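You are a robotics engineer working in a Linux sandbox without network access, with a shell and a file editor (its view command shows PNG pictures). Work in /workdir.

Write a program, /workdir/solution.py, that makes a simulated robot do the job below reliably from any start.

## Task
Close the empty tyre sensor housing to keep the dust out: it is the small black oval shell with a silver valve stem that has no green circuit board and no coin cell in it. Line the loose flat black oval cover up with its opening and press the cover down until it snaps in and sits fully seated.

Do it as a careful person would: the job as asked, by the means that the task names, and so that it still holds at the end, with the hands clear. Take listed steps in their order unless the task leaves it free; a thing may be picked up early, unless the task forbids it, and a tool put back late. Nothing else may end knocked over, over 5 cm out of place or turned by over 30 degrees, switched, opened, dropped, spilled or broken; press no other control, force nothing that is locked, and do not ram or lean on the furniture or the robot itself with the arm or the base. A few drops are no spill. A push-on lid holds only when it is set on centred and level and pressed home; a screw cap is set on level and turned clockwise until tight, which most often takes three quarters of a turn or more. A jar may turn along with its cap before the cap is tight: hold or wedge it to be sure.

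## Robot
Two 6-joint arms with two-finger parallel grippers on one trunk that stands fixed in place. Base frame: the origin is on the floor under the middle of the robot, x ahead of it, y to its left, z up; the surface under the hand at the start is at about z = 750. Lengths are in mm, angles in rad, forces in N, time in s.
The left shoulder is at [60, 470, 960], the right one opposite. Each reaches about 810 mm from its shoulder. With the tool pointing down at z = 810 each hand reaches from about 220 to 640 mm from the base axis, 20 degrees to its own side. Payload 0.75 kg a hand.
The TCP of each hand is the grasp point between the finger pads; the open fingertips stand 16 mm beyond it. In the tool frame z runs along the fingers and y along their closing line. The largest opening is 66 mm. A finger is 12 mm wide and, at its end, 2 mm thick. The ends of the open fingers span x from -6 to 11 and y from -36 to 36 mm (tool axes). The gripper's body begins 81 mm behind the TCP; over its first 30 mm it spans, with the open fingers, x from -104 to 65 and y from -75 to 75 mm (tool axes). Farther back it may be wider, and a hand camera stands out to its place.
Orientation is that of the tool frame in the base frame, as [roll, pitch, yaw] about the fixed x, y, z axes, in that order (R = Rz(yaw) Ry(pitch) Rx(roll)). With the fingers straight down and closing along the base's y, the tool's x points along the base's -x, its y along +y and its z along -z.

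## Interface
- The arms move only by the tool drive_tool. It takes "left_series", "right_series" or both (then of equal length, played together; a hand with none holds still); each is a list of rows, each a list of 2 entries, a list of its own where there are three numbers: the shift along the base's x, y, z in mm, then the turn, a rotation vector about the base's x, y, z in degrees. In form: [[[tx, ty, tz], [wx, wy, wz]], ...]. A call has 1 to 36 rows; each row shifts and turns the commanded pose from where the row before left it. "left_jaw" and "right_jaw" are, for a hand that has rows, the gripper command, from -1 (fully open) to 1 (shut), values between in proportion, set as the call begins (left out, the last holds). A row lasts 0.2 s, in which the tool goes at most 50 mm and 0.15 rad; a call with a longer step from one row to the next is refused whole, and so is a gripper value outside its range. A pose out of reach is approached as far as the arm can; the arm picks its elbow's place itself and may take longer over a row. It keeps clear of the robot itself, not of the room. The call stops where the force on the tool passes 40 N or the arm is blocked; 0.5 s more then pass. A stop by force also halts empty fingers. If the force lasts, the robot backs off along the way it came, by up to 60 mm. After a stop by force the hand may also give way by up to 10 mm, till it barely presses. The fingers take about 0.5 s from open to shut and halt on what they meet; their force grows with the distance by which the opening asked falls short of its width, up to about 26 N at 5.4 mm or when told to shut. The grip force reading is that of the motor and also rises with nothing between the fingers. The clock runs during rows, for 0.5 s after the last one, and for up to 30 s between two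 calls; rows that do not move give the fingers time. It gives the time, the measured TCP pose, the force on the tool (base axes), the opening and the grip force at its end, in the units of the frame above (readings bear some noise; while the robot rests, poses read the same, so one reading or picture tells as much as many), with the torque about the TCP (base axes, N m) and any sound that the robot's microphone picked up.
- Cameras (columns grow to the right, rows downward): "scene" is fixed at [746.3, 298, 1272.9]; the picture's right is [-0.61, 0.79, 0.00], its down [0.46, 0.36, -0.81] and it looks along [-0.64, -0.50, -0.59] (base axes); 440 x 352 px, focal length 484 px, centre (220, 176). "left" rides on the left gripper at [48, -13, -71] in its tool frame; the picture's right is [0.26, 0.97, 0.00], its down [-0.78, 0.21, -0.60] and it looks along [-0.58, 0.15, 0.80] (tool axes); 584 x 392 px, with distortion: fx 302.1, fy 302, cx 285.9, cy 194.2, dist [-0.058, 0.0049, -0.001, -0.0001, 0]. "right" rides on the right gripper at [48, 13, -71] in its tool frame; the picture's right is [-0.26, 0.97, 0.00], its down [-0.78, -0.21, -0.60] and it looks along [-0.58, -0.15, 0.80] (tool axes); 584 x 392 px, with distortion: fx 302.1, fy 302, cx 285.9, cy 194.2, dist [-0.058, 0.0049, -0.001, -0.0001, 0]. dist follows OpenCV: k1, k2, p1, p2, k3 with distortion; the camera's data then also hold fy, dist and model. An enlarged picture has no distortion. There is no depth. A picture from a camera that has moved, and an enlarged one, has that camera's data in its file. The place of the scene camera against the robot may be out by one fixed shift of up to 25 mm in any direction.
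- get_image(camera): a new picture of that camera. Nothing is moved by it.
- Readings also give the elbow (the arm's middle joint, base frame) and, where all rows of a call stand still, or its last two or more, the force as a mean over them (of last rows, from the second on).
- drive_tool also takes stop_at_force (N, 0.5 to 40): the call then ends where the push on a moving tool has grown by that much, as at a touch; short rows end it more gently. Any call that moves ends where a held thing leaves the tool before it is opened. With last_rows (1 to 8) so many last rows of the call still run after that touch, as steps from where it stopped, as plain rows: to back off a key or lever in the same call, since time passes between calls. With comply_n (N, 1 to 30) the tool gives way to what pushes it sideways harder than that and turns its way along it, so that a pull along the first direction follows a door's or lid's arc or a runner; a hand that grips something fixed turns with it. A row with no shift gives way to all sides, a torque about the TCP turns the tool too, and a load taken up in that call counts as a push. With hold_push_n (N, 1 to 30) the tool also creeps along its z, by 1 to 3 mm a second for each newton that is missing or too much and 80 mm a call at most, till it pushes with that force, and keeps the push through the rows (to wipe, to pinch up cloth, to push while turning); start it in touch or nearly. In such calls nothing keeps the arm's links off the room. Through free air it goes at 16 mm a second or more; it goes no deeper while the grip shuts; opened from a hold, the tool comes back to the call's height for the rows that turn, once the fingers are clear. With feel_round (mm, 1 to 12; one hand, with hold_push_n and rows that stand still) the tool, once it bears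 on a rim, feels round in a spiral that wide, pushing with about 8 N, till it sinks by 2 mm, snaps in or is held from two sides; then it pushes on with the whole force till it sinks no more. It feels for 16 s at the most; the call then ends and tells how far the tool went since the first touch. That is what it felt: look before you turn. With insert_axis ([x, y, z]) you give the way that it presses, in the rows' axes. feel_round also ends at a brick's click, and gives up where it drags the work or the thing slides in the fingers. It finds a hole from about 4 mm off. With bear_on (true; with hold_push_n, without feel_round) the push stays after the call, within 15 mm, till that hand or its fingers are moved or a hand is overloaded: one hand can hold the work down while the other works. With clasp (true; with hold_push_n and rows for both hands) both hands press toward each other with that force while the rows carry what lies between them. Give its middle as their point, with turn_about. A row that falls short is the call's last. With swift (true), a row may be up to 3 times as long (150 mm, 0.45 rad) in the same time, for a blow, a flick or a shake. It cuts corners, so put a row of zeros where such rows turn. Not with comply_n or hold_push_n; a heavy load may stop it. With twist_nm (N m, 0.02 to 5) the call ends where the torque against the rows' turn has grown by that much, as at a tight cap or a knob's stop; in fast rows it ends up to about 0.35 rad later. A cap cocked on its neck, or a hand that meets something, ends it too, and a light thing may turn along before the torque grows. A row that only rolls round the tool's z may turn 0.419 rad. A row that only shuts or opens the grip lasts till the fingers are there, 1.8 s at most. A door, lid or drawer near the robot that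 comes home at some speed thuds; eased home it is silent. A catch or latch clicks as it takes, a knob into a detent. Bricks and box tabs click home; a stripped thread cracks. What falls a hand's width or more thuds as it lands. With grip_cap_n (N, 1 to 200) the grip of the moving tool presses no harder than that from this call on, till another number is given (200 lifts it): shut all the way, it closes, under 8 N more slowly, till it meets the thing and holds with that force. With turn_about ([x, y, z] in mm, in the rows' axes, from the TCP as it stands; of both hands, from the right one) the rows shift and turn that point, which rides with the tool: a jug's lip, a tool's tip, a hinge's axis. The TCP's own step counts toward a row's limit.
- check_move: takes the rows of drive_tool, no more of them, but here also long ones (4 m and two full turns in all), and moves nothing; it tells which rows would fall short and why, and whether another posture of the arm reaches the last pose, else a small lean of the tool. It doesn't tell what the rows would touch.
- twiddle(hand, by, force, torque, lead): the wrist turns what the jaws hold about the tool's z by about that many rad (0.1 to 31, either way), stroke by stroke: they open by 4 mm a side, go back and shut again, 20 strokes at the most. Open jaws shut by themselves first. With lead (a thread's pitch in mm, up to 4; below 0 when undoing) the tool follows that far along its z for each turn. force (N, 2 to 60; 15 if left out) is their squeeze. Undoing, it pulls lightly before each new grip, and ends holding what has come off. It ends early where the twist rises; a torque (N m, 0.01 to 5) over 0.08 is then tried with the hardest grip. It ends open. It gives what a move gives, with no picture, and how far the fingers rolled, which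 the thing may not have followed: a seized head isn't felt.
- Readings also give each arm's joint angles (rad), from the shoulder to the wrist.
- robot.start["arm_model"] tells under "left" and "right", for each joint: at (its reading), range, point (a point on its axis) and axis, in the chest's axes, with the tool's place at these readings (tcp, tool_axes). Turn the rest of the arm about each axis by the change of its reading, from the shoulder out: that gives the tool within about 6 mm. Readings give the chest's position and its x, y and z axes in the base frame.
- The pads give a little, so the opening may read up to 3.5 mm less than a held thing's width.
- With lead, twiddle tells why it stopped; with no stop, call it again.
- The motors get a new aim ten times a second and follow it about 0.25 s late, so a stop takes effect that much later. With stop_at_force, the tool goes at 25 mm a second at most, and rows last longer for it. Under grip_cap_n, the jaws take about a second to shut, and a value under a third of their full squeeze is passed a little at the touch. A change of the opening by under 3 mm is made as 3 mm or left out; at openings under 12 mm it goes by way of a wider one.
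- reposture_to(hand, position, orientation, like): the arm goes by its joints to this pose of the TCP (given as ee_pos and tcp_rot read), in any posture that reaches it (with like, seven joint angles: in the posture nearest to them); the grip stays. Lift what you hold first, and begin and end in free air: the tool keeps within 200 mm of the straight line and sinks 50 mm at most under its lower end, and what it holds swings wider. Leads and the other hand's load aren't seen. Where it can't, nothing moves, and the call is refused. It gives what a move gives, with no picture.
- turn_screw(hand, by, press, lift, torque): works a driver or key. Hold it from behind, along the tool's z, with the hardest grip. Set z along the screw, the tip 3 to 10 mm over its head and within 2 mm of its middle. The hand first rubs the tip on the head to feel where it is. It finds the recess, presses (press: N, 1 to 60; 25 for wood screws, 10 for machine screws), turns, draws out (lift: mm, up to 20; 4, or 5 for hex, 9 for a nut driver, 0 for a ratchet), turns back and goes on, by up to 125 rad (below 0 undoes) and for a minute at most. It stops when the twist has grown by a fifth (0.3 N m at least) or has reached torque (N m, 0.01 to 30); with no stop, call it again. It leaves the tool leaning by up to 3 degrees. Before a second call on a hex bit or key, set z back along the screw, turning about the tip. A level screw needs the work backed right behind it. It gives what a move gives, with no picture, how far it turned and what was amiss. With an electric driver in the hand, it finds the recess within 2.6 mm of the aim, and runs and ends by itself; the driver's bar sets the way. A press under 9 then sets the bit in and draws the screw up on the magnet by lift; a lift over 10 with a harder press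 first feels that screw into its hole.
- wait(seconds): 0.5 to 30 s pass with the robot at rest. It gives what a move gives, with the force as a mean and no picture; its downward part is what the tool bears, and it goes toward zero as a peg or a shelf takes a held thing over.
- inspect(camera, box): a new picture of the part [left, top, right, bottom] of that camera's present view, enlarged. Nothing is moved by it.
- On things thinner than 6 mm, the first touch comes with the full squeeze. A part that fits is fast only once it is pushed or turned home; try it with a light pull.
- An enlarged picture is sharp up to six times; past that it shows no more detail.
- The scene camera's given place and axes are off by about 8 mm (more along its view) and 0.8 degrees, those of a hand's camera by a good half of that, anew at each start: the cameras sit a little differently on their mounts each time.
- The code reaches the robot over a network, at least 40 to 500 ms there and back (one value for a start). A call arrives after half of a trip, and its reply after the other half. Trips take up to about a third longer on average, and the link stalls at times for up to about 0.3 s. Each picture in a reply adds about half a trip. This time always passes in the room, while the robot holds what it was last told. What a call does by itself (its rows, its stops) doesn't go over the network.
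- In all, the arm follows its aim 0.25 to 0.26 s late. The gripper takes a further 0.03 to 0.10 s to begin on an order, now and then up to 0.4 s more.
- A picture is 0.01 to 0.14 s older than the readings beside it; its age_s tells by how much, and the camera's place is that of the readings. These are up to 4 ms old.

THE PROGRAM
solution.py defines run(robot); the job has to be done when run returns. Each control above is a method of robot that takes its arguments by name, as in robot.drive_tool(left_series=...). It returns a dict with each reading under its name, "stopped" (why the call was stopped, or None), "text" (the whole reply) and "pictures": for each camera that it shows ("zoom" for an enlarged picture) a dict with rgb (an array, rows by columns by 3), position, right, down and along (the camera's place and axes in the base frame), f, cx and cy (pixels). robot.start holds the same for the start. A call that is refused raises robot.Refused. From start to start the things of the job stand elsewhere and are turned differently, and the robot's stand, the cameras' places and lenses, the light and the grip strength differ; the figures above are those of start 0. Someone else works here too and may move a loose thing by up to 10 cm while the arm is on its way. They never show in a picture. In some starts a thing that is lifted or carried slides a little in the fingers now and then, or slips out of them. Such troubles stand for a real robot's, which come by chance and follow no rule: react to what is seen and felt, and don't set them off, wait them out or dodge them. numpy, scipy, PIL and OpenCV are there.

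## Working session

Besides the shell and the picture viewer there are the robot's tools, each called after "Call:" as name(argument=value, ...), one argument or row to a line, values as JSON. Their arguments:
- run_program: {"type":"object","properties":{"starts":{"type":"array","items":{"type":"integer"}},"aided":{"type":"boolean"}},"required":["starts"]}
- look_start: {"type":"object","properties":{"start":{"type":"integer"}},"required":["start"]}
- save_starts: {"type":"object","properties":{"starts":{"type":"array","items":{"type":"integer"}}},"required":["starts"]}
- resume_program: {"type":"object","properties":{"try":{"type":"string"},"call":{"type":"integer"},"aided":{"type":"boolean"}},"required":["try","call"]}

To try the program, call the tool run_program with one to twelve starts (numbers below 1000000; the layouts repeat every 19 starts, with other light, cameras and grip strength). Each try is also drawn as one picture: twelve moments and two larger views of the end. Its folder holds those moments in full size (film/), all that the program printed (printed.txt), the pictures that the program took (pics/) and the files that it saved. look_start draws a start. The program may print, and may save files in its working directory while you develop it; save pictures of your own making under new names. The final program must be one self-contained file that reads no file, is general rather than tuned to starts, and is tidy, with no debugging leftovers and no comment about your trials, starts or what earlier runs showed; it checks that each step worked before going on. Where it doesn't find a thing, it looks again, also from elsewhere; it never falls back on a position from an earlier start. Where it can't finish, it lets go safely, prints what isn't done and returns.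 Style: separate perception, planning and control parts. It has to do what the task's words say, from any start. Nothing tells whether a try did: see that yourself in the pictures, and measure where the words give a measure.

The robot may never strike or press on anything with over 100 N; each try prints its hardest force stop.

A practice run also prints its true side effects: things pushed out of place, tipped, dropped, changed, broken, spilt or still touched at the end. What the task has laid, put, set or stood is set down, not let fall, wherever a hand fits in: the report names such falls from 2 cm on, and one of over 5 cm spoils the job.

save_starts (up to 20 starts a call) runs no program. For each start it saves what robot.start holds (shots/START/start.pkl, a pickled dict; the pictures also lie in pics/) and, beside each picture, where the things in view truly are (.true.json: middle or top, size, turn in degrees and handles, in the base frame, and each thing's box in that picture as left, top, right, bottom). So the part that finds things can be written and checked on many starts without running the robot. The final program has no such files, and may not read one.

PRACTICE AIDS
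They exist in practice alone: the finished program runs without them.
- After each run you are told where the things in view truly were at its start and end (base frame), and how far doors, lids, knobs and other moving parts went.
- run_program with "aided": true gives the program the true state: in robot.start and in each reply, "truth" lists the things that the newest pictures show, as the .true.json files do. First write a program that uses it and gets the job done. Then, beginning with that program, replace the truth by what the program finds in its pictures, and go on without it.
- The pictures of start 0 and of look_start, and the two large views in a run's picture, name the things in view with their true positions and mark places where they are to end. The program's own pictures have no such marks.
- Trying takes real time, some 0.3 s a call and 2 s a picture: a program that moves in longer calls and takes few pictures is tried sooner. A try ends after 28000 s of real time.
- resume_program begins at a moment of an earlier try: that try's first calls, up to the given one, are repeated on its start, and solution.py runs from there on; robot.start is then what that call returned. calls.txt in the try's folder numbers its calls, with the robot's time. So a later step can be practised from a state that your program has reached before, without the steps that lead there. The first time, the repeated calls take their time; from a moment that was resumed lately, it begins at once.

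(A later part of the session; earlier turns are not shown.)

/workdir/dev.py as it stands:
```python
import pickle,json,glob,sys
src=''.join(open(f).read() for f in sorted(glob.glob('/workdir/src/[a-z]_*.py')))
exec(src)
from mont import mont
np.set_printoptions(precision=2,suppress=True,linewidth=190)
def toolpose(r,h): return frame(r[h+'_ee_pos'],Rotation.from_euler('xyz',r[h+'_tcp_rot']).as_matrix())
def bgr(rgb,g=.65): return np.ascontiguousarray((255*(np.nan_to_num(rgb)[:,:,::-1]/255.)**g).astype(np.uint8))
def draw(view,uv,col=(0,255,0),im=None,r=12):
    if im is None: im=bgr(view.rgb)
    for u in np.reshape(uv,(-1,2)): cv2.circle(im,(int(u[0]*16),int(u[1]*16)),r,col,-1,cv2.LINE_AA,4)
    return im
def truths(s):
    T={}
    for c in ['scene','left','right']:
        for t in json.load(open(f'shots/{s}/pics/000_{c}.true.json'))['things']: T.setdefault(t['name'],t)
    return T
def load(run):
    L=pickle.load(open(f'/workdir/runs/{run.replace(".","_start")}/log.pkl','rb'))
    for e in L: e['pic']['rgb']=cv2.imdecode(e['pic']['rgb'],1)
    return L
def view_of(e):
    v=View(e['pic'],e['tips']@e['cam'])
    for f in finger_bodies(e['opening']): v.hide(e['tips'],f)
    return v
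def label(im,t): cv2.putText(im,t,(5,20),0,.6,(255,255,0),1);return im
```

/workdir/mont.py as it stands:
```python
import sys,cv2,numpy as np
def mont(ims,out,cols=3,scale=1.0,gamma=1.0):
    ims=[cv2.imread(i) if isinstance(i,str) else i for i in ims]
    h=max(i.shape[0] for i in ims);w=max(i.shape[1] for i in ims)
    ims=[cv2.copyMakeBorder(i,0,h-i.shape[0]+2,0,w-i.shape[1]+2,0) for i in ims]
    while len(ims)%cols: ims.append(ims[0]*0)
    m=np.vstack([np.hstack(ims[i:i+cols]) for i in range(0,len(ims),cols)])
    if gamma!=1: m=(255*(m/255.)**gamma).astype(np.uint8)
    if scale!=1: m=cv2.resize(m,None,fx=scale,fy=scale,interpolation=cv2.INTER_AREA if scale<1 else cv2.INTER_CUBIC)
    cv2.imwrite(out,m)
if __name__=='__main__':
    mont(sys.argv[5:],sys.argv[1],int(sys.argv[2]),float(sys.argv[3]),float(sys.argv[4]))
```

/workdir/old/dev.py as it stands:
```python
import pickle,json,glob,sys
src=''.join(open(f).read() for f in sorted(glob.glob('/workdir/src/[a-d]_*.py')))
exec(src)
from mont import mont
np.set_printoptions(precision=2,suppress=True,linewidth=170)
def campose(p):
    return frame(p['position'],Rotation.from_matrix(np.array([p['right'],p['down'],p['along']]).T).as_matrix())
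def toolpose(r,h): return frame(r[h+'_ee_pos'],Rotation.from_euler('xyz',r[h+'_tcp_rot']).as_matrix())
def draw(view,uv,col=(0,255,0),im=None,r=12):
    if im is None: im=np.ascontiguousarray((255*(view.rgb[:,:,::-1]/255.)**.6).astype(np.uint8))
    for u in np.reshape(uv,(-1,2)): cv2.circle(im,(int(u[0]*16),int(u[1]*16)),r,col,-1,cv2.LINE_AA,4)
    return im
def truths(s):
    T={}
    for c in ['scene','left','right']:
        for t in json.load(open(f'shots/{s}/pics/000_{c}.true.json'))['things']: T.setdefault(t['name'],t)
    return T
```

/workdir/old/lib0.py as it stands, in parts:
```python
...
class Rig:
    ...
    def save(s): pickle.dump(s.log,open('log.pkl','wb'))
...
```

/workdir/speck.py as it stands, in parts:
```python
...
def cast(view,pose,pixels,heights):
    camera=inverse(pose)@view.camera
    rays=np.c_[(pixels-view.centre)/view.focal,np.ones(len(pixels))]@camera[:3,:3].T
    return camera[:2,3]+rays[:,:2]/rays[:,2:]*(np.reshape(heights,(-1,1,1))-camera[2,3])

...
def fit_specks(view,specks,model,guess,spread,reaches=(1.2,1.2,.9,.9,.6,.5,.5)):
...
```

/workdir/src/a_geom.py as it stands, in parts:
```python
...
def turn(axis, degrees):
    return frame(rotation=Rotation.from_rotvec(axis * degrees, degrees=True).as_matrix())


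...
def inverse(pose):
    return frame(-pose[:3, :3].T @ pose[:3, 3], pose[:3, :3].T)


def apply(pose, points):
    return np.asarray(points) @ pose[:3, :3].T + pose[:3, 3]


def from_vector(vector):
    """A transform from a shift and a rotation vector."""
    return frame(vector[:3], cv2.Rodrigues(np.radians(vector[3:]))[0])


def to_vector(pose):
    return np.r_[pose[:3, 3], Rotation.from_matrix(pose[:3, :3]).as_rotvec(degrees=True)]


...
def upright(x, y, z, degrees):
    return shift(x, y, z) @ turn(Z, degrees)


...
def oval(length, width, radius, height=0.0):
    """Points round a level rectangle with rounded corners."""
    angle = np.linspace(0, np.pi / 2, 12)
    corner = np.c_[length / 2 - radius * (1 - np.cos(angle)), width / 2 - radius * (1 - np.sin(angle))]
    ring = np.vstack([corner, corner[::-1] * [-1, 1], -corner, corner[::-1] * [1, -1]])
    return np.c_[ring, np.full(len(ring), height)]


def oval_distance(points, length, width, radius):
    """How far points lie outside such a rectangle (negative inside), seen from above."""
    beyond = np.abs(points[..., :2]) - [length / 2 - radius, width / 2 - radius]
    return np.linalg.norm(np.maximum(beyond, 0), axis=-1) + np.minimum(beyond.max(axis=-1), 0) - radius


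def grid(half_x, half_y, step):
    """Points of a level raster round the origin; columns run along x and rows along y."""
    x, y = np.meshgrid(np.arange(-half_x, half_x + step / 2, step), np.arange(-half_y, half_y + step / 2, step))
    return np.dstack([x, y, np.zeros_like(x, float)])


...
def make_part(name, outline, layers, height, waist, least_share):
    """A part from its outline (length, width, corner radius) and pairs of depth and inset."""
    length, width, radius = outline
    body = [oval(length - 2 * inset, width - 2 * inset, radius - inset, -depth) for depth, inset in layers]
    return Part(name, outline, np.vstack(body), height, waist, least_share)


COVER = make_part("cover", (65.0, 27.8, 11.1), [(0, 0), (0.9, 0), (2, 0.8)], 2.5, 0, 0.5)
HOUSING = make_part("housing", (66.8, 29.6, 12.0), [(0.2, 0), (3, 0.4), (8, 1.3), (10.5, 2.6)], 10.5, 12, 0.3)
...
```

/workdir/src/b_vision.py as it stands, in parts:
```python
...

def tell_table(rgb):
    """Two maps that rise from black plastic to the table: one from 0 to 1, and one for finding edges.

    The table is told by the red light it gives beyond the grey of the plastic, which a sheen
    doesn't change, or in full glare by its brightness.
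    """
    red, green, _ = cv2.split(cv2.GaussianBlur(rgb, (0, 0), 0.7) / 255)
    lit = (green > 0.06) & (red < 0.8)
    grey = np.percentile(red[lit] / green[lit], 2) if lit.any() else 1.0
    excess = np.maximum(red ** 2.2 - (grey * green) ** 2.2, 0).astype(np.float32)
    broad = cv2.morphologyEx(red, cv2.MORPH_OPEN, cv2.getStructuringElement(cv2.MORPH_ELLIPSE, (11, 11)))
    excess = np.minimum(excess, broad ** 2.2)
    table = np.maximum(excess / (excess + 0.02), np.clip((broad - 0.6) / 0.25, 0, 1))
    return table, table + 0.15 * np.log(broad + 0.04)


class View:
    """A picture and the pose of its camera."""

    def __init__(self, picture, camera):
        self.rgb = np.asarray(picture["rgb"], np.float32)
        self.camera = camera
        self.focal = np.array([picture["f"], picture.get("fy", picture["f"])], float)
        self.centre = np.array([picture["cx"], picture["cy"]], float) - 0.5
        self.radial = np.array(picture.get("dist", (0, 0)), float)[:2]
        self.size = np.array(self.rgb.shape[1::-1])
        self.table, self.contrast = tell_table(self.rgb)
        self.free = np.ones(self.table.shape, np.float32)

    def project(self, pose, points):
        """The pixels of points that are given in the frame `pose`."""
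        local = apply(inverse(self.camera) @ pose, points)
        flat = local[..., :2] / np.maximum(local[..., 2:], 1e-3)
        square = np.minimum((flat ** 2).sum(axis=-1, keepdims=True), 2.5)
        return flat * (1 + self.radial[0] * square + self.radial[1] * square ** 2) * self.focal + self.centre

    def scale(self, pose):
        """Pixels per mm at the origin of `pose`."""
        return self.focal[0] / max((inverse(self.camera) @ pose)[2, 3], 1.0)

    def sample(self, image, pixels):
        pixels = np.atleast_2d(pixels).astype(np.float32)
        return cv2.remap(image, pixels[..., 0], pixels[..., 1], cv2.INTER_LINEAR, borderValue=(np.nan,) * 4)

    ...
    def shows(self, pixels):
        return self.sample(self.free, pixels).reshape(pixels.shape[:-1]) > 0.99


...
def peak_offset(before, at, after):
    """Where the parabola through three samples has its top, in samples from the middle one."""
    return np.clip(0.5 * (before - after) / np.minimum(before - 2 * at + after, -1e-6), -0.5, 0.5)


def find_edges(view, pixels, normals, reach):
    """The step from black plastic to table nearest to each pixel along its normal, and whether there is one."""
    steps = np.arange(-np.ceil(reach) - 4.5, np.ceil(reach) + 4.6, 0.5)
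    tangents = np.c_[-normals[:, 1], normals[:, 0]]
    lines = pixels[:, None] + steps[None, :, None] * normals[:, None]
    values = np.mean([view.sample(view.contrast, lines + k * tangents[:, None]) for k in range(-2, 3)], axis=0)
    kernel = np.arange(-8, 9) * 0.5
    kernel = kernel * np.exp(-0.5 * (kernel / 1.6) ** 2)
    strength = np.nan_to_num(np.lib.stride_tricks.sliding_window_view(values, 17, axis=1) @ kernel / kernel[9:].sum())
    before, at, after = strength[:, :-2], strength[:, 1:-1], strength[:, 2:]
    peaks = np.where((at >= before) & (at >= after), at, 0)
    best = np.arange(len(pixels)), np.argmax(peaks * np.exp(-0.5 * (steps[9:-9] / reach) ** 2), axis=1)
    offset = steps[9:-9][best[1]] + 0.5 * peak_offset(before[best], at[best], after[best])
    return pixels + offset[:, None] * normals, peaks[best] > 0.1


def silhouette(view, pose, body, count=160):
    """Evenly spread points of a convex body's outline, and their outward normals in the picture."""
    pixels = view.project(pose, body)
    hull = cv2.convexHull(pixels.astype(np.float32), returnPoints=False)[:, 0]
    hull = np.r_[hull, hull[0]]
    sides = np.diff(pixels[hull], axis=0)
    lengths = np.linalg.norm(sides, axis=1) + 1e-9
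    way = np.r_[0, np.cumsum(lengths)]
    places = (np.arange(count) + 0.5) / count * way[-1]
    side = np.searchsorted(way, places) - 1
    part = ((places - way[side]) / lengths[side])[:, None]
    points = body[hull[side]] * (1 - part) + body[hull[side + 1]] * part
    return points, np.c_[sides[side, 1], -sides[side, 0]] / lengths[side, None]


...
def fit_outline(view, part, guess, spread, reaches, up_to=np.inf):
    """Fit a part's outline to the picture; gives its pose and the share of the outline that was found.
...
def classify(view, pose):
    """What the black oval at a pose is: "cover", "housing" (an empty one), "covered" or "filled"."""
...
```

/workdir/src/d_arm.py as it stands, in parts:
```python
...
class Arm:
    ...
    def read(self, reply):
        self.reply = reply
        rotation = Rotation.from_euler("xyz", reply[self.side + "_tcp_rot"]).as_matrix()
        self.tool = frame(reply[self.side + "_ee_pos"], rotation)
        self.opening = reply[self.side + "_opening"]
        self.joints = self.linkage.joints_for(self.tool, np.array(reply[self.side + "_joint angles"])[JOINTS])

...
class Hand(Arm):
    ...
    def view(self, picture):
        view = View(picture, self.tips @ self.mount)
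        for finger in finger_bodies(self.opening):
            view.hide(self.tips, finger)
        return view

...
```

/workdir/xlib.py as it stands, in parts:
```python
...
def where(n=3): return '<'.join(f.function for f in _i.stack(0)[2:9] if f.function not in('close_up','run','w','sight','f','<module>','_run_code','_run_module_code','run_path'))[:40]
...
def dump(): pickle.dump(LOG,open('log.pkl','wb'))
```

View /workdir/v/a.png

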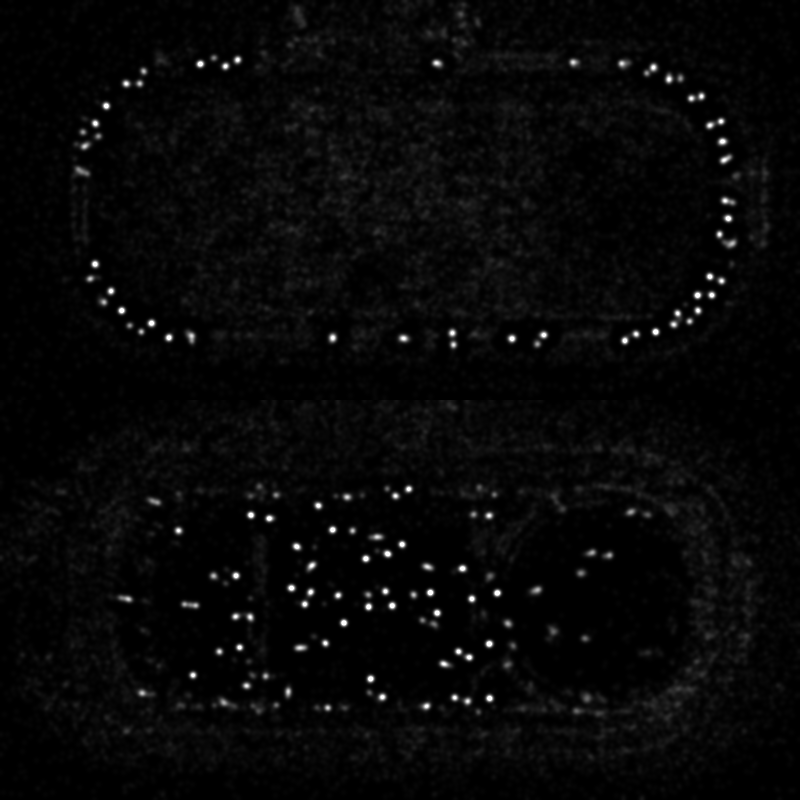

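```bash
cd /workdir && cat > m3.py <<'EOF'
from dev import *
exec(open('speck.py').read())
from scipy.optimize import least_squares
from scipy.sparse import lil_matrix
V,m,rate=pickle.load(open('/tmp/V2.pkl','rb'));rate=np.array(rate);V=[d for d in V if d['s']>.5]
keep=rate>=.6;m=m[keep];rate=rate[keep];SP=np.array([3,3,8,6,6,3])
for it in range(2):
    for d in V: d['H'],d['s'],d['ok'],d['j']=fit_specks(d['v'],d['sp'],m,d['H'],SP,(.6,.5,.45))
    n=len(V);N=len(m);nobs=sum(d['ok'].sum() for d in V)
    def res(x):
        M=m+x[6*n:].reshape(-1,3)
        return np.concatenate([((d['v'].project(d['H']@from_vector(x[6*k:6*k+6]),M[d['ok']])-d['sp'][d['j'][d['ok']]])/d['v'].scale(d['H'])).ravel() for k,d in enumerate(V)]+[.02*x[6*n:]])
    S=lil_matrix((2*nobs+3*N,6*n+3*N));r=0
    for k,d in enumerate(V):
        for i in np.nonzero(d['ok'])[0]: S[r:r+2,6*k:6*k+6]=1;S[r:r+2,6*n+3*i:6*n+3*i+3]=1;r+=2
    for i in range(3*N): S[r+i,6*n+i]=1
    sol=least_squares(res,np.zeros(6*n+3*N),jac_sparsity=S,loss='soft_l1',f_scale=.12,max_nfev=25,x_scale='jac',tr_options=dict(maxiter=400))
    m=m+sol.x[6*n:].reshape(-1,3)
    for k,d in enumerate(V): d['H']=d['H']@from_vector(sol.x[6*k:6*k+6])
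    print(N,sol.fun[:2*nobs].std())
for sel in (m[:,2]>-4,m[:,2]<-4):
    c=np.linalg.lstsq(np.c_[m[sel,:2],np.ones(sel.sum())],m[sel,2],rcond=None)[0];print('plane',np.degrees(c[:2]),c[2],(m[sel,2]-np.c_[m[sel,:2],np.ones(sel.sum())]@c).std())
pickle.dump((V,m,rate),open('/tmp/V3.pkl','wb'))
for d in V:
    if d['pair'] is not None and d['e']['pair'][1] is not None:
        vc=view_of(d['pair']);C,s=fit_outline(vc,COVER,d['e']['pair'][1],np.array([3,3,8,3,3,3]),(2,1,.7,.5));vis=vc.shows(vc.project(C,COVER.body)).mean()
        if s>.8 and vis>.95:
            r=to_vector(inverse(d['H'])@C);T=inverse(d['H'])@C;print(d['id'],round(d['v'].scale(d['H']),1),round(s,2),T[:3,3],'n',np.degrees(T[:2,2]),'cam',(inverse(d['H'])@vc.camera)[:3,3].round())
EOF
time python3 m3.py
```

```text
102 0.10074424771461139
102 0.1009474929431527
plane [ 0.11 -0.33] -0.08443124655518268 0.2693793290534666
plane [-0.11 -0.47] -8.383572848770696 0.1276076028190226
024.29:21 3.3 0.98 [ 25.22 -89.34  -9.09] n [0.09 0.22] cam [ 73.  23. 190.]
024.29:23 4.2 0.96 [ 25.63 -88.19  -7.29] n [-1.24  0.68] cam [ 61.  10. 142.]
024.29:31 3.9 0.94 [ 25.57 -88.49  -7.27] n [-1.46  0.86] cam [ 54.   6. 123.]
024.29:45 4.0 0.98 [ 25.84 -89.58  -8.77] n [-1.5   1.82] cam [-40.  99. 187.]
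024.29:47 5.6 0.94 [ 25.83 -89.37  -8.73] n [-1.38  2.41] cam [-22.  74. 139.]
025.2:20 3.0 1.0 [ 1.13 43.13 -7.55] n [-1.7  -3.95] cam [ 79.  -9. 181.]
025.2:22 3.7 0.99 [ 1.02 42.92 -7.78] n [-1.51 -3.82] cam [ 67. -19. 135.]
025.2:32 3.1 1.0 [ 0.31 43.41 -8.26] n [ 0.97 -2.72] cam [-91.  16. 190.]
025.2:44 3.9 1.0 [ 0.43 43.85 -9.3 ] n [-1.89  0.86] cam [ 13.  90. 195.]
025.2:50 5.2 1.0 [ 0.52 43.62 -9.45] n [-1.35 -4.2 ] cam [-14. -78. 141.]
025.10:14 3.0 0.99 [-3.   43.71 -7.79] n [-0.67 -0.09] cam [ 78.  22. 189.]
025.10:26 4.0 1.0 [-3.25 43.92 -9.03] n [-0.33  0.8 ] cam [-21.  83. 182.]
025.10:28 5.4 1.0 [-3.23 44.05 -8.83] n [-0.38  1.19] cam [-22.  70. 131.]
025.10:30 3.9 0.89 [-3.38 43.91 -9.74] n [-1.06 -3.98] cam [ 15. -80. 190.]
025.10:32 5.4 0.88 [-3.46 43.43 -9.16] n [-0.57 -4.29] cam [  2. -57. 134.]
025.10:34 3.2 1.0 [-2.97 43.97 -9.58] n [-0.3  0.9] cam [-77.  10. 177.]
025.10:46 3.8 1.0 [-3.52 44.1  -8.54] n [-0.72  2.23] cam [ -1.  96. 180.]
025.10:48 5.3 0.99 [-3.33 44.07 -8.53] n [-0.19  1.97] cam [  4.  74. 129.]
025.10:50 3.9 0.97 [-3.61 43.62 -9.05] n [-3.21 -1.04] cam [  9. -66. 194.]
025.10:52 5.5 0.89 [-3.58 43.85 -8.91] n [-0.92 -1.41] cam [ -9. -40. 133.]
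real	0m4.475s
user	0m4.383s
sys	0m1.076s
```

```bash
cd /workdir && cat > m4.py <<'EOF'
from dev import *
exec(open('speck.py').read())
V,m,rate=pickle.load(open('/tmp/V3.pkl','rb'))
G=turn(Y,.08)@turn(X,-.44)   # new frame in old
m=apply(inverse(G),m)
for d in V: d['H']=d['H']@G
for sel in (m[:,2]>-4,m[:,2]<-4):
    c=np.linalg.lstsq(np.c_[m[sel,:2],np.ones(sel.sum())],m[sel,2],rcond=None)[0];print('plane',np.degrees(c[:2]),c[2])
pickle.dump((V,m,rate),open('/tmp/V4.pkl','wb'))
o=[]
for z in (-.3,-8.5):
    g=grid(38,19,.05)*[1,-1,1]+[0,0,z];acc=0;w=0
    for d in V:
        v=d['v'];px=v.project(d['H'],g);im=np.log(v.sample(v.rgb,px)+8);ok=(np.isfinite(im[...,0])&v.shows(px))[...,None]*1.
        if v.scale(d['H'])<3.5: continue
        acc=acc+np.nan_to_num(im)*ok;w=w+ok
    im=acc/w;im=np.clip((im-3.1)/1.7*255,0,255).astype(np.uint8)[...,::-1].copy()
    for u in oval(*HOUSING.outline)[:,:2]*[20,-20]+[760,380]: cv2.circle(im,(int(u[0]),int(u[1])),1,(0,255,0),-1)
    o.append(im)
cv2.imwrite('v/a.png',np.vstack(o))
EOF
python3 m4.py
```

```text
plane [0.19 0.11] -0.08442238877641779
plane [-0.03 -0.03] -8.383277999717306
```

View /workdir/v/a.png

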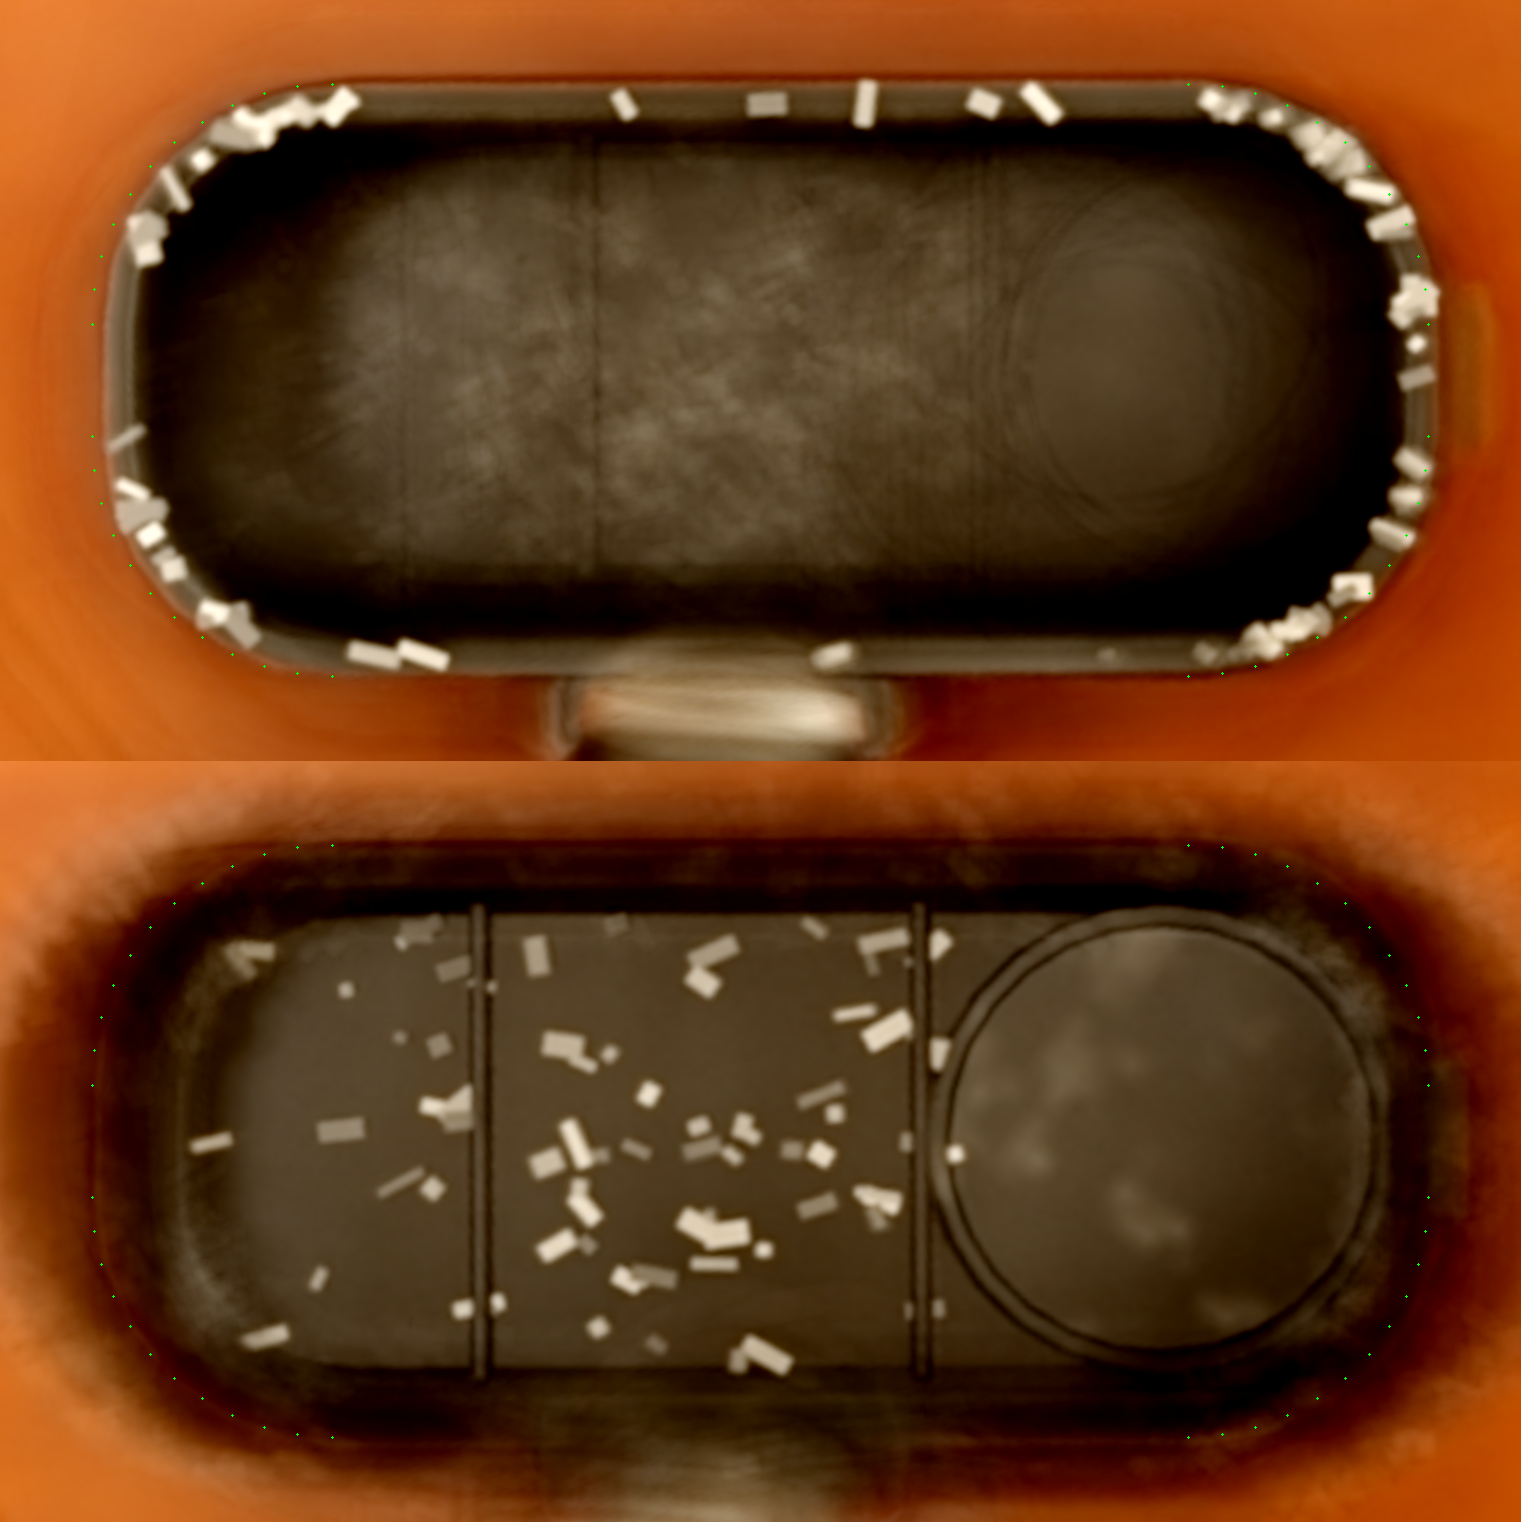

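```bash
cd /workdir && cat > m5.py <<'EOF'
from dev import *
exec(open('speck.py').read())
V,m,rate=pickle.load(open('/tmp/V4.pkl','rb'))
G=upright(.58,.08,-.3,.2);m=apply(inverse(G),m)
for d in V: d['H']=d['H']@G
pickle.dump((V,m,rate),open('/tmp/V5.pkl','wb'));np.save('specks.npy',np.c_[m,rate])
im=np.zeros((800,1000,3),np.float32);n=0
for r in ('024.29','024.5','025.2','025.10','025.6','023.29','023.5','022.29','022.5'):
    for i,e in enumerate(load(r)):
        f=[p for n_,p in e.get('fits',[]) if n_=='cover']
        if not f or 'dist' in e['pic']: continue
        v=view_of(e);P,s=fit_outline(v,COVER,f[-1],np.array([3,3,8,3,3,3]),(1.5,.7,.5))
        if s<.85 or classify(v,P)!='cover': continue
        n+=1
        red,green,_=cv2.split(cv2.GaussianBlur(v.rgb,(0,0),.7)/255);lit=(green>.06)&(red<.8);grey=np.percentile(red[lit]/green[lit],2)
        g=grid(40,20,.5);od=oval_distance(g,*COVER.outline);px=v.project(P,g);ok=v.shows(px)
        R,Gn=v.sample(red,px),v.sample(green,px)
        for ch,sel in ((1,(od<-1)&(od>-4)&ok),(2,(od>1.8)&(od<4)&ok)):
            x=np.clip((np.log(Gn[sel]*255+1)-1.5)/4.1*1000,0,999).astype(int);y=np.clip(700-np.log(R[sel]/Gn[sel]/grey)*500,0,799).astype(int)
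            np.add.at(im,(y,x,ch),1)
print(n)
im=np.clip(np.log1p(cv2.GaussianBlur(im,(0,0),1.2)*20)*60,0,255).astype(np.uint8)
for g in (8,16,32,64,128,255): x=int((np.log(g+1)-1.5)/4.1*1000);cv2.line(im,(x,0),(x,799),(90,90,90));cv2.putText(im,str(g),(x-30,790),0,.5,(255,255,255))
for q in (0,.2,.4,.6,.8,1): y=int(700-q*500);cv2.line(im,(0,y),(999,y),(90,90,90));cv2.putText(im,str(q),(0,y),0,.5,(255,255,255))
cv2.imwrite('v/a.png',im)
EOF
python3 m5.py 2>&1 | tail -3
```

```text
78
```

View /workdir/v/a.png

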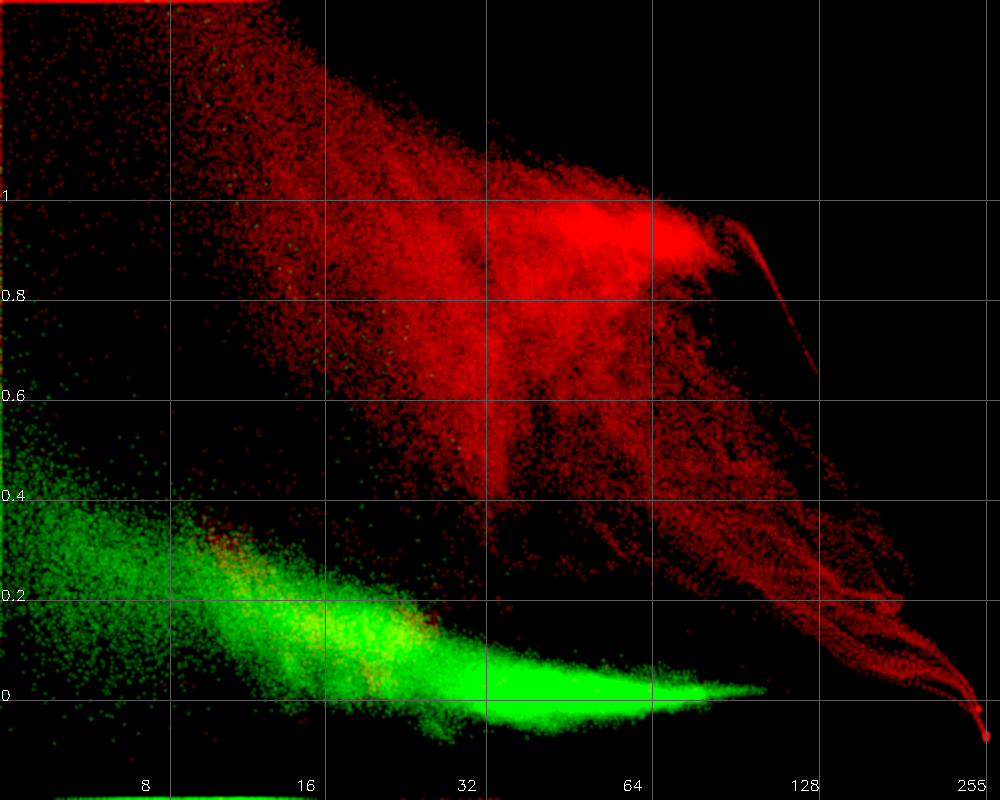

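```bash
cd /workdir && python3 - <<'EOF'
s=open('src/b_vision.py').read()
old=s[s.index("def tell_table"):s.index("class View:")]
new='''def redness(rgb):
    """How much redder each pixel is than grey plastic; full glare, which only the table gives, counts as red."""
    red, green, _ = cv2.split(cv2.GaussianBlur(rgb, (0, 0), 0.6))
    lit = (green > 15) & (red < 200)
    grey = np.percentile(red[lit] / green[lit], 2) if lit.any() else 1.0
    return np.maximum(np.maximum(red - grey * green, 0), 0.4 * (red - 120)).astype(np.float32)


'''
s=s.replace(old,new)
s=s.replace('''        self.table, self.contrast = tell_table(self.rgb)
        self.free = np.ones(self.table.shape, np.float32)''','''        self.red = redness(self.rgb)
        self.table = np.clip((self.red - 3) / 14, 0, 1)
        self.free = np.ones_like(self.red)''')
old=s[s.index("def find_edges"):s.index("def silhouette(")]
new='''def find_edges(view, pixels, normals, reach):
    """The step from black plastic to table nearest to each pixel along its normal, and whether there is one."""
    steps = np.arange(-np.ceil(reach) - 4.5, np.ceil(reach) + 4.6, 0.5)
    tangents = np.c_[-normals[:, 1], normals[:, 0]]
    lines = pixels[:, None] + steps[None, :, None] * normals[:, None]
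    values = np.mean([view.sample(view.red, lines + k * tangents[:, None]) for k in range(-2, 3)], axis=0)
    windows = np.lib.stride_tricks.sliding_window_view(values, 17, axis=1)
    kernel = np.arange(-8, 9) * 0.5
    kernel = kernel * np.exp(-0.5 * (kernel / 1.3) ** 2)
    rise = np.nan_to_num(windows @ kernel / kernel[9:].sum())
    before, at, after = rise[:, :-2], rise[:, 1:-1], rise[:, 2:]
    inside = np.nan_to_num(windows[:, 1:-1, :3].mean(axis=-1))
    peaks = np.where((at >= before) & (at >= after), at / (at + 3 * inside + 6), 0)
    best = np.arange(len(pixels)), np.argmax(peaks * np.exp(-0.5 * (steps[9:-9] / reach) ** 2), axis=1)
    offset = steps[9:-9][best[1]] + 0.5 * peak_offset(before[best], at[best], after[best])
    return pixels + offset[:, None] * normals, peaks[best] > 0.2


'''
s=s.replace(old,new)
open('src/b_vision.py','w').write(s)
EOF
cat > m6.py <<'EOF'
from dev import *
exec(open('speck.py').read())
from scipy.optimize import least_squares
V,m,rate=pickle.load(open('/tmp/V5.pkl','rb'))
P=[]
for d in V:
    if d['pair'] is not None and d['e']['pair'][1] is not None:
        vc=view_of(d['pair']);C,s=fit_outline(vc,COVER,d['e']['pair'][1],np.array([3,3,8,3,3,3]),(2,1,.7,.5));vis=vc.shows(vc.project(C,COVER.body)).mean()
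        if s>.75 and vis>.7: P.append(dict(id=d['id'],v=vc,H=d['H'],C=C,s=s))
print(len(P))
o=[]
for k,d in enumerate(P):
    T=inverse(d['H'])@d['C'];print(d['id'],round(d['s'],2),T[:3,3],'n',np.degrees(T[:2,2]),'cam',(inverse(d['C'])@d['v'].camera)[:3,3].round())
pickle.dump(P,open('/tmp/P.pkl','wb'))
for d in [p for p in P if p['id'] in('025.2:22','025.2:50','025.10:28','025.10:32','024.29:47','024.29:23')]:
    v=d['v'];g=grid(37,18,.1)*[1,-1,1];px=v.project(d['C'],g)
    im=bgr(v.sample(v.rgb,px),.55)
    pts,n=silhouette(v,d['C'],COVER.body,200);ed,f=find_edges(v,v.project(d['C'],pts),n,3)
    for u in cast(v,d['C'],ed[f],0)[0]*[10,-10]+[370,180]: cv2.circle(im,(int(u[0]*16),int(u[1]*16)),12,(255,255,0),-1,cv2.LINE_AA,4)
    o.append(label(im,d['id']))
mont(o,'v/a.png',2,1)
EOF
python3 m6.py
```

```text
35
024.29:21 1.0 [ 24.65 -88.54  -7.39] n [-0.55  0.11] cam [107.  55. 198.]
024.29:23 1.0 [ 24.74 -88.22  -7.28] n [-0.89  0.42] cam [ 89.  52. 150.]
024.29:27 1.0 [ 24.68 -88.64  -7.16] n [-0.85  0.99] cam [ 96.  58. 115.]
024.29:31 1.0 [ 24.68 -88.5   -7.26] n [-0.87  0.53] cam [ 81.  53. 131.]
024.29:45 1.0 [ 24.66 -88.99  -8.22] n [-1.23  1.41] cam [ 63. 180. 202.]
024.29:47 1.0 [ 24.71 -88.85  -8.33] n [-1.26  1.64] cam [ 61. 152. 154.]
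025.2:20 1.0 [ 1.3  42.45 -4.96] n [-2.33 -5.77] cam [ 84. -36. 187.]
025.2:22 1.0 [ 0.83 42.59 -6.61] n [-1.08 -5.93] cam [ 67. -50. 147.]
025.2:24 0.78 [-0.22 44.09 -9.19] n [ 1.81 -3.03] cam [ 65. -51. 133.]
025.2:26 0.8 [ 0.04 43.82 -8.97] n [ 0.83 -1.69] cam [ 58. -65. 108.]
025.2:28 0.82 [ 0.52 43.31 -7.89] n [-0.43 -2.32] cam [ 64. -54. 125.]
025.2:30 1.0 [ 0.46 42.58 -7.22] n [-0.71 -5.93] cam [ 50. -62. 128.]
025.2:32 1.0 [-1.43 42.87 -4.65] n [ 1.39 -3.76] cam [-95. -13. 194.]
025.2:34 0.98 [-1.29 42.78 -5.74] n [ 0.59 -5.15] cam [-81. -18. 151.]
025.2:36 0.83 [ 0.43 43.83 -9.58] n [-2.81 -6.33] cam [-67. -20. 125.]
025.2:42 0.98 [ 0.19 43.6  -7.8 ] n [-0.01 -0.04] cam [-55. -20. 112.]
025.2:44 1.0 [ 0.07 44.01 -7.79] n [-1.3   1.14] cam [ 19.  40. 204.]
025.2:46 1.0 [ 0.04 44.03 -7.58] n [-1.35  1.56] cam [ 16.  13. 150.]
025.2:50 0.93 [-0.01 43.17 -8.32] n [-1.73 -5.55] cam [ -10. -107.  160.]
025.10:14 0.92 [-2.61 43.33 -4.34] n [-3.32 -0.05] cam [ 92. -22. 189.]
025.10:16 0.86 [-3.19 43.11 -5.09] n [-4.11 -0.27] cam [ 58. -26. 135.]
025.10:18 0.89 [-3.17 43.17 -5.21] n [-3.13  0.88] cam [ 60. -25. 112.]
025.10:22 0.92 [-3.05 43.09 -5.62] n [-2.47  0.13] cam [ 62. -16. 110.]
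025.10:26 0.99 [-3.77 44.12 -7.42] n [0.04 1.03] cam [-18.  34. 191.]
025.10:28 1.0 [-3.68 44.19 -7.28] n [0.29 0.18] cam [-20.  24. 139.]
025.10:30 0.88 [-3.77 43.43 -8.3 ] n [-0.81 -6.1 ] cam [  22. -103.  210.]
025.10:32 0.88 [-3.89 43.16 -8.11] n [-0.46 -5.58] cam [  7. -87. 152.]
025.10:34 0.99 [-4.12 43.73 -6.48] n [0.23 0.46] cam [-74. -36. 183.]
025.10:36 1.0 [-5.45 44.12 -7.34] n [ 0.3  -0.57] cam [-58. -21. 133.]
025.10:38 0.99 [-3.82 43.84 -7.79] n [-0.38 -0.97] cam [-57. -23. 110.]
025.10:42 0.96 [-3.99 44.12 -8.17] n [-0.16 -0.7 ] cam [-59. -35. 107.]
025.10:46 1.0 [-3.88 44.18 -7.64] n [-0.68  1.57] cam [  4.  46. 190.]
025.10:48 0.98 [-3.65 44.17 -7.7 ] n [0.   2.16] cam [  7.  24. 138.]
025.10:50 0.85 [-4.16 42.81 -6.62] n [-5.13 -2.1 ] cam [  37. -101.  202.]
025.10:52 0.99 [-3.91 43.86 -7.71] n [-0.23 -1.09] cam [ -5. -82. 142.]
```

View /workdir/v/a.png

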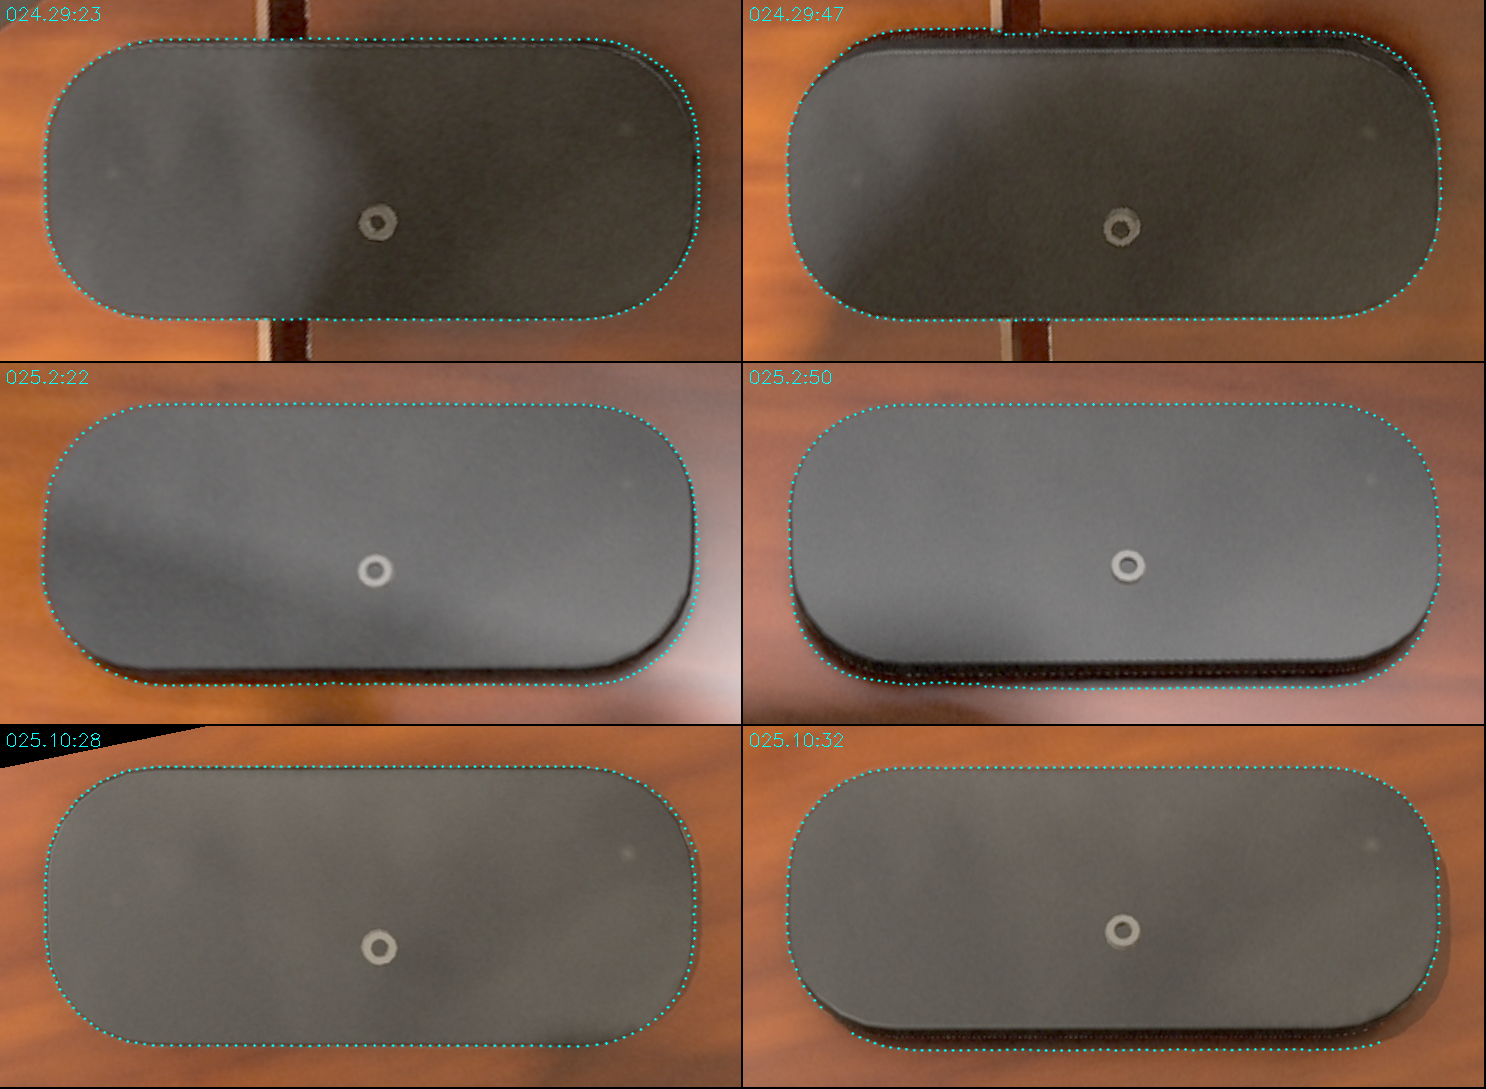

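```bash
cd /workdir && cat > m7.py <<'EOF'
from dev import *
exec(open('speck.py').read())
P=pickle.load(open('/tmp/P.pkl','rb'))
def find_edges(view, pixels, normals, reach):
    steps = np.arange(-np.ceil(reach) - 4.5, np.ceil(reach) + 4.6, 0.5)
    tangents = np.c_[-normals[:, 1], normals[:, 0]]
    lines = pixels[:, None] + steps[None, :, None] * normals[:, None]
    image=np.dstack([view.red,view.rgb[...,2]])
    values = np.mean([view.sample(image, lines + k * tangents[:, None]) for k in range(-3, 4)], axis=0)
    red,blue = np.lib.stride_tricks.sliding_window_view(values.transpose(2,0,1), 17, axis=2)
    kernel = np.arange(-8, 9) * 0.5
    kernel = kernel * np.exp(-0.5 * (kernel / SIG) ** 2);kernel/=kernel[9:].sum()
    inside=red[...,:3].mean(-1)
    rise = np.nan_to_num(np.maximum(red@kernel,0)/(inside+12)*A+np.maximum(-blue@kernel,0)/(blue[...,:3].mean(-1)+10)*B)
    rise=np.nan_to_num(np.maximum(red@kernel,0)*A+np.maximum(-blue@kernel,0)*B)
    before, at, after = rise[:, :-2], rise[:, 1:-1], rise[:, 2:]
    peaks = np.where((at >= before) & (at >= after), at / (at + np.nan_to_num(3 * inside[:,1:-1]+.2*blue[:,1:-1,:3].mean(-1)) + 4), 0)
    earlier=np.maximum.accumulate(np.pad(peaks,((0,0),(1,0)))[:,:-1],axis=1)
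    score=peaks*np.where(earlier>TH,.3,1)
    best = np.arange(len(pixels)), np.argmax(score * np.exp(-0.5 * (steps[9:-9] / reach) ** 2), axis=1)
    offset = steps[9:-9][best[1]] + 0.5 * peak_offset(before[best], at[best], after[best])
    return pixels + offset[:, None] * normals, peaks[best] > 0.2
for SIG,A,B,TH,lay,out in ((1.2,1,1,.25,0,(65,27.8,11.1)),(1.2,1,2,.25,0,(65,27.8,11.1)),(1.2,1,2,.35,0,(65,27.8,11.1)),(1.2,1,2,.35,.4,(65,27.8,11.1)),(1.2,1,3,.4,0,(65,27.8,11.1)),(1.,1,2,.35,0,(65,27.6,11.1))):
    part=make_part('cover',out,[(0,0),(lay+.01,0)],2.5,0,.5);R=[]
    for d in P:
        d['C2'],s=fit_outline(d['v'],part,d['C'],np.array([3,3,8,5,5,3]),(2,1.5,1,.7,.5));T=inverse(d['H'])@d['C2'];R.append(np.r_[T[2,3],np.degrees(T[:2,2]),s])
    R=np.array(R);print(SIG,A,B,TH,lay,R.mean(0),R.std(0),np.abs(R).max(0))
for d,r in zip(P,R): print(d['id'],r,(inverse(d['C'])@d['v'].camera)[:3,3].round())
o=[]
for d in [p for p in P if p['id'] in('025.2:22','025.2:50','025.10:16','025.10:32','024.29:47','024.29:23')]:
    v=d['v'];g=grid(37,18,.1)*[1,-1,1];px=v.project(d['C2'],g)
    im=bgr(v.sample(v.rgb,px),.55)
    pts,n=silhouette(v,d['C2'],part.body,200);ed,f=find_edges(v,v.project(d['C2'],pts),n,3)
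    for u in cast(v,d['C2'],ed[f],0)[0]*[10,-10]+[370,180]: cv2.circle(im,(int(u[0]*16),int(u[1]*16)),12,(255,255,0),-1,cv2.LINE_AA,4)
    o.append(label(im,d['id']))
mont(o,'v/a.png',2,1)
EOF
python3 m7.py
```

```text
1.2 1 1 0.25 0 [-7.22 -1.07 -1.81  0.95] [1.29 1.45 3.66 0.07] [9.83 5.31 8.59 1.  ]
1.2 1 2 0.25 0 [-7.22 -1.07 -1.81  0.95] [1.29 1.45 3.66 0.07] [9.83 5.31 8.59 1.  ]
1.2 1 2 0.35 0 [-7.22 -1.07 -1.81  0.95] [1.29 1.45 3.66 0.07] [9.83 5.31 8.59 1.  ]
1.2 1 2 0.35 0.4 [-7.22 -1.01 -1.62  0.95] [1.28 1.45 3.25 0.07] [9.75 5.18 7.8  1.  ]
1.2 1 3 0.4 0 [-7.22 -1.07 -1.81  0.95] [1.29 1.45 3.66 0.07] [9.83 5.31 8.59 1.  ]
1.0 1 2 0.35 0 [-6.68 -1.2  -1.76  0.95] [1.52 1.69 4.24 0.07] [9.15 5.48 8.57 1.  ]
024.29:21 [-5.93 -1.55  0.91  1.  ] [107.  55. 198.]
024.29:23 [-6.32 -1.9   1.4   1.  ] [ 89.  52. 150.]
024.29:27 [-6.64 -1.85  2.3   1.  ] [ 96.  58. 115.]
024.29:31 [-6.5  -1.9   1.61  1.  ] [ 81.  53. 131.]
024.29:45 [-8.07 -2.62  3.34  1.  ] [ 63. 180. 202.]
024.29:47 [-8.04 -2.77  3.43  0.99] [ 61. 152. 154.]
025.2:20 [-3.71 -2.7  -6.94  1.  ] [ 84. -36. 187.]
025.2:22 [-6.02 -1.27 -7.76  1.  ] [ 67. -50. 147.]
025.2:24 [-8.18  1.24 -4.35  0.75] [ 65. -51. 133.]
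025.2:26 [-8.76  1.05 -3.69  0.77] [ 58. -65. 108.]
025.2:28 [-7.35 -0.53 -4.01  0.85] [ 64. -54. 125.]
025.2:30 [-7.   -0.75 -8.04  1.  ] [ 50. -62. 128.]
025.2:32 [-3.38  1.61 -4.22  1.  ] [-95. -13. 194.]
025.2:34 [-4.96  0.6  -6.57  0.98] [-81. -18. 151.]
025.2:36 [-9.15 -3.03 -8.57  0.84] [-67. -20. 125.]
025.2:42 [-7.25  0.22 -1.16  0.98] [-55. -20. 112.]
025.2:44 [-7.44 -2.2   4.18  1.  ] [ 19.  40. 204.]
025.2:46 [-7.   -2.71  2.99  1.  ] [ 16.  13. 150.]
025.2:50 [-8.38 -1.78 -7.85  0.93] [ -10. -107.  160.]
025.10:14 [-3.07 -3.57 -0.54  0.92] [ 92. -22. 189.]
025.10:16 [-4.48 -4.21 -2.1   0.87] [ 58. -26. 135.]
025.10:18 [-4.59 -3.29 -0.29  0.89] [ 60. -25. 112.]
025.10:22 [-5.04 -2.6  -0.26  0.93] [ 62. -16. 110.]
025.10:26 [-7.05  0.88  4.    0.99] [-18.  34. 191.]
025.10:28 [-6.91  1.09  2.45  1.  ] [-20.  24. 139.]
025.10:30 [-8.16 -1.27 -8.54  0.87] [  22. -103.  210.]
025.10:32 [-8.14 -0.37 -7.93  0.88] [  7. -87. 152.]
025.10:34 [-5.25  0.73 -0.73  0.99] [-74. -36. 183.]
025.10:36 [-6.64  0.62 -1.66  1.  ] [-58. -21. 133.]
025.10:38 [-7.3  -0.26 -2.24  0.98] [-57. -23. 110.]
025.10:42 [-7.79 -0.36 -2.63  0.96] [-59. -35. 107.]
025.10:46 [-7.61 -0.73  4.78  1.  ] [  4.  46. 190.]
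025.10:48 [-7.54 -0.28  4.97  0.99] [  7.  24. 138.]
025.10:50 [-6.37 -5.48 -4.37  0.84] [  37. -101.  202.]
025.10:52 [-7.76 -0.21 -3.44  0.98] [ -5. -82. 142.]
```

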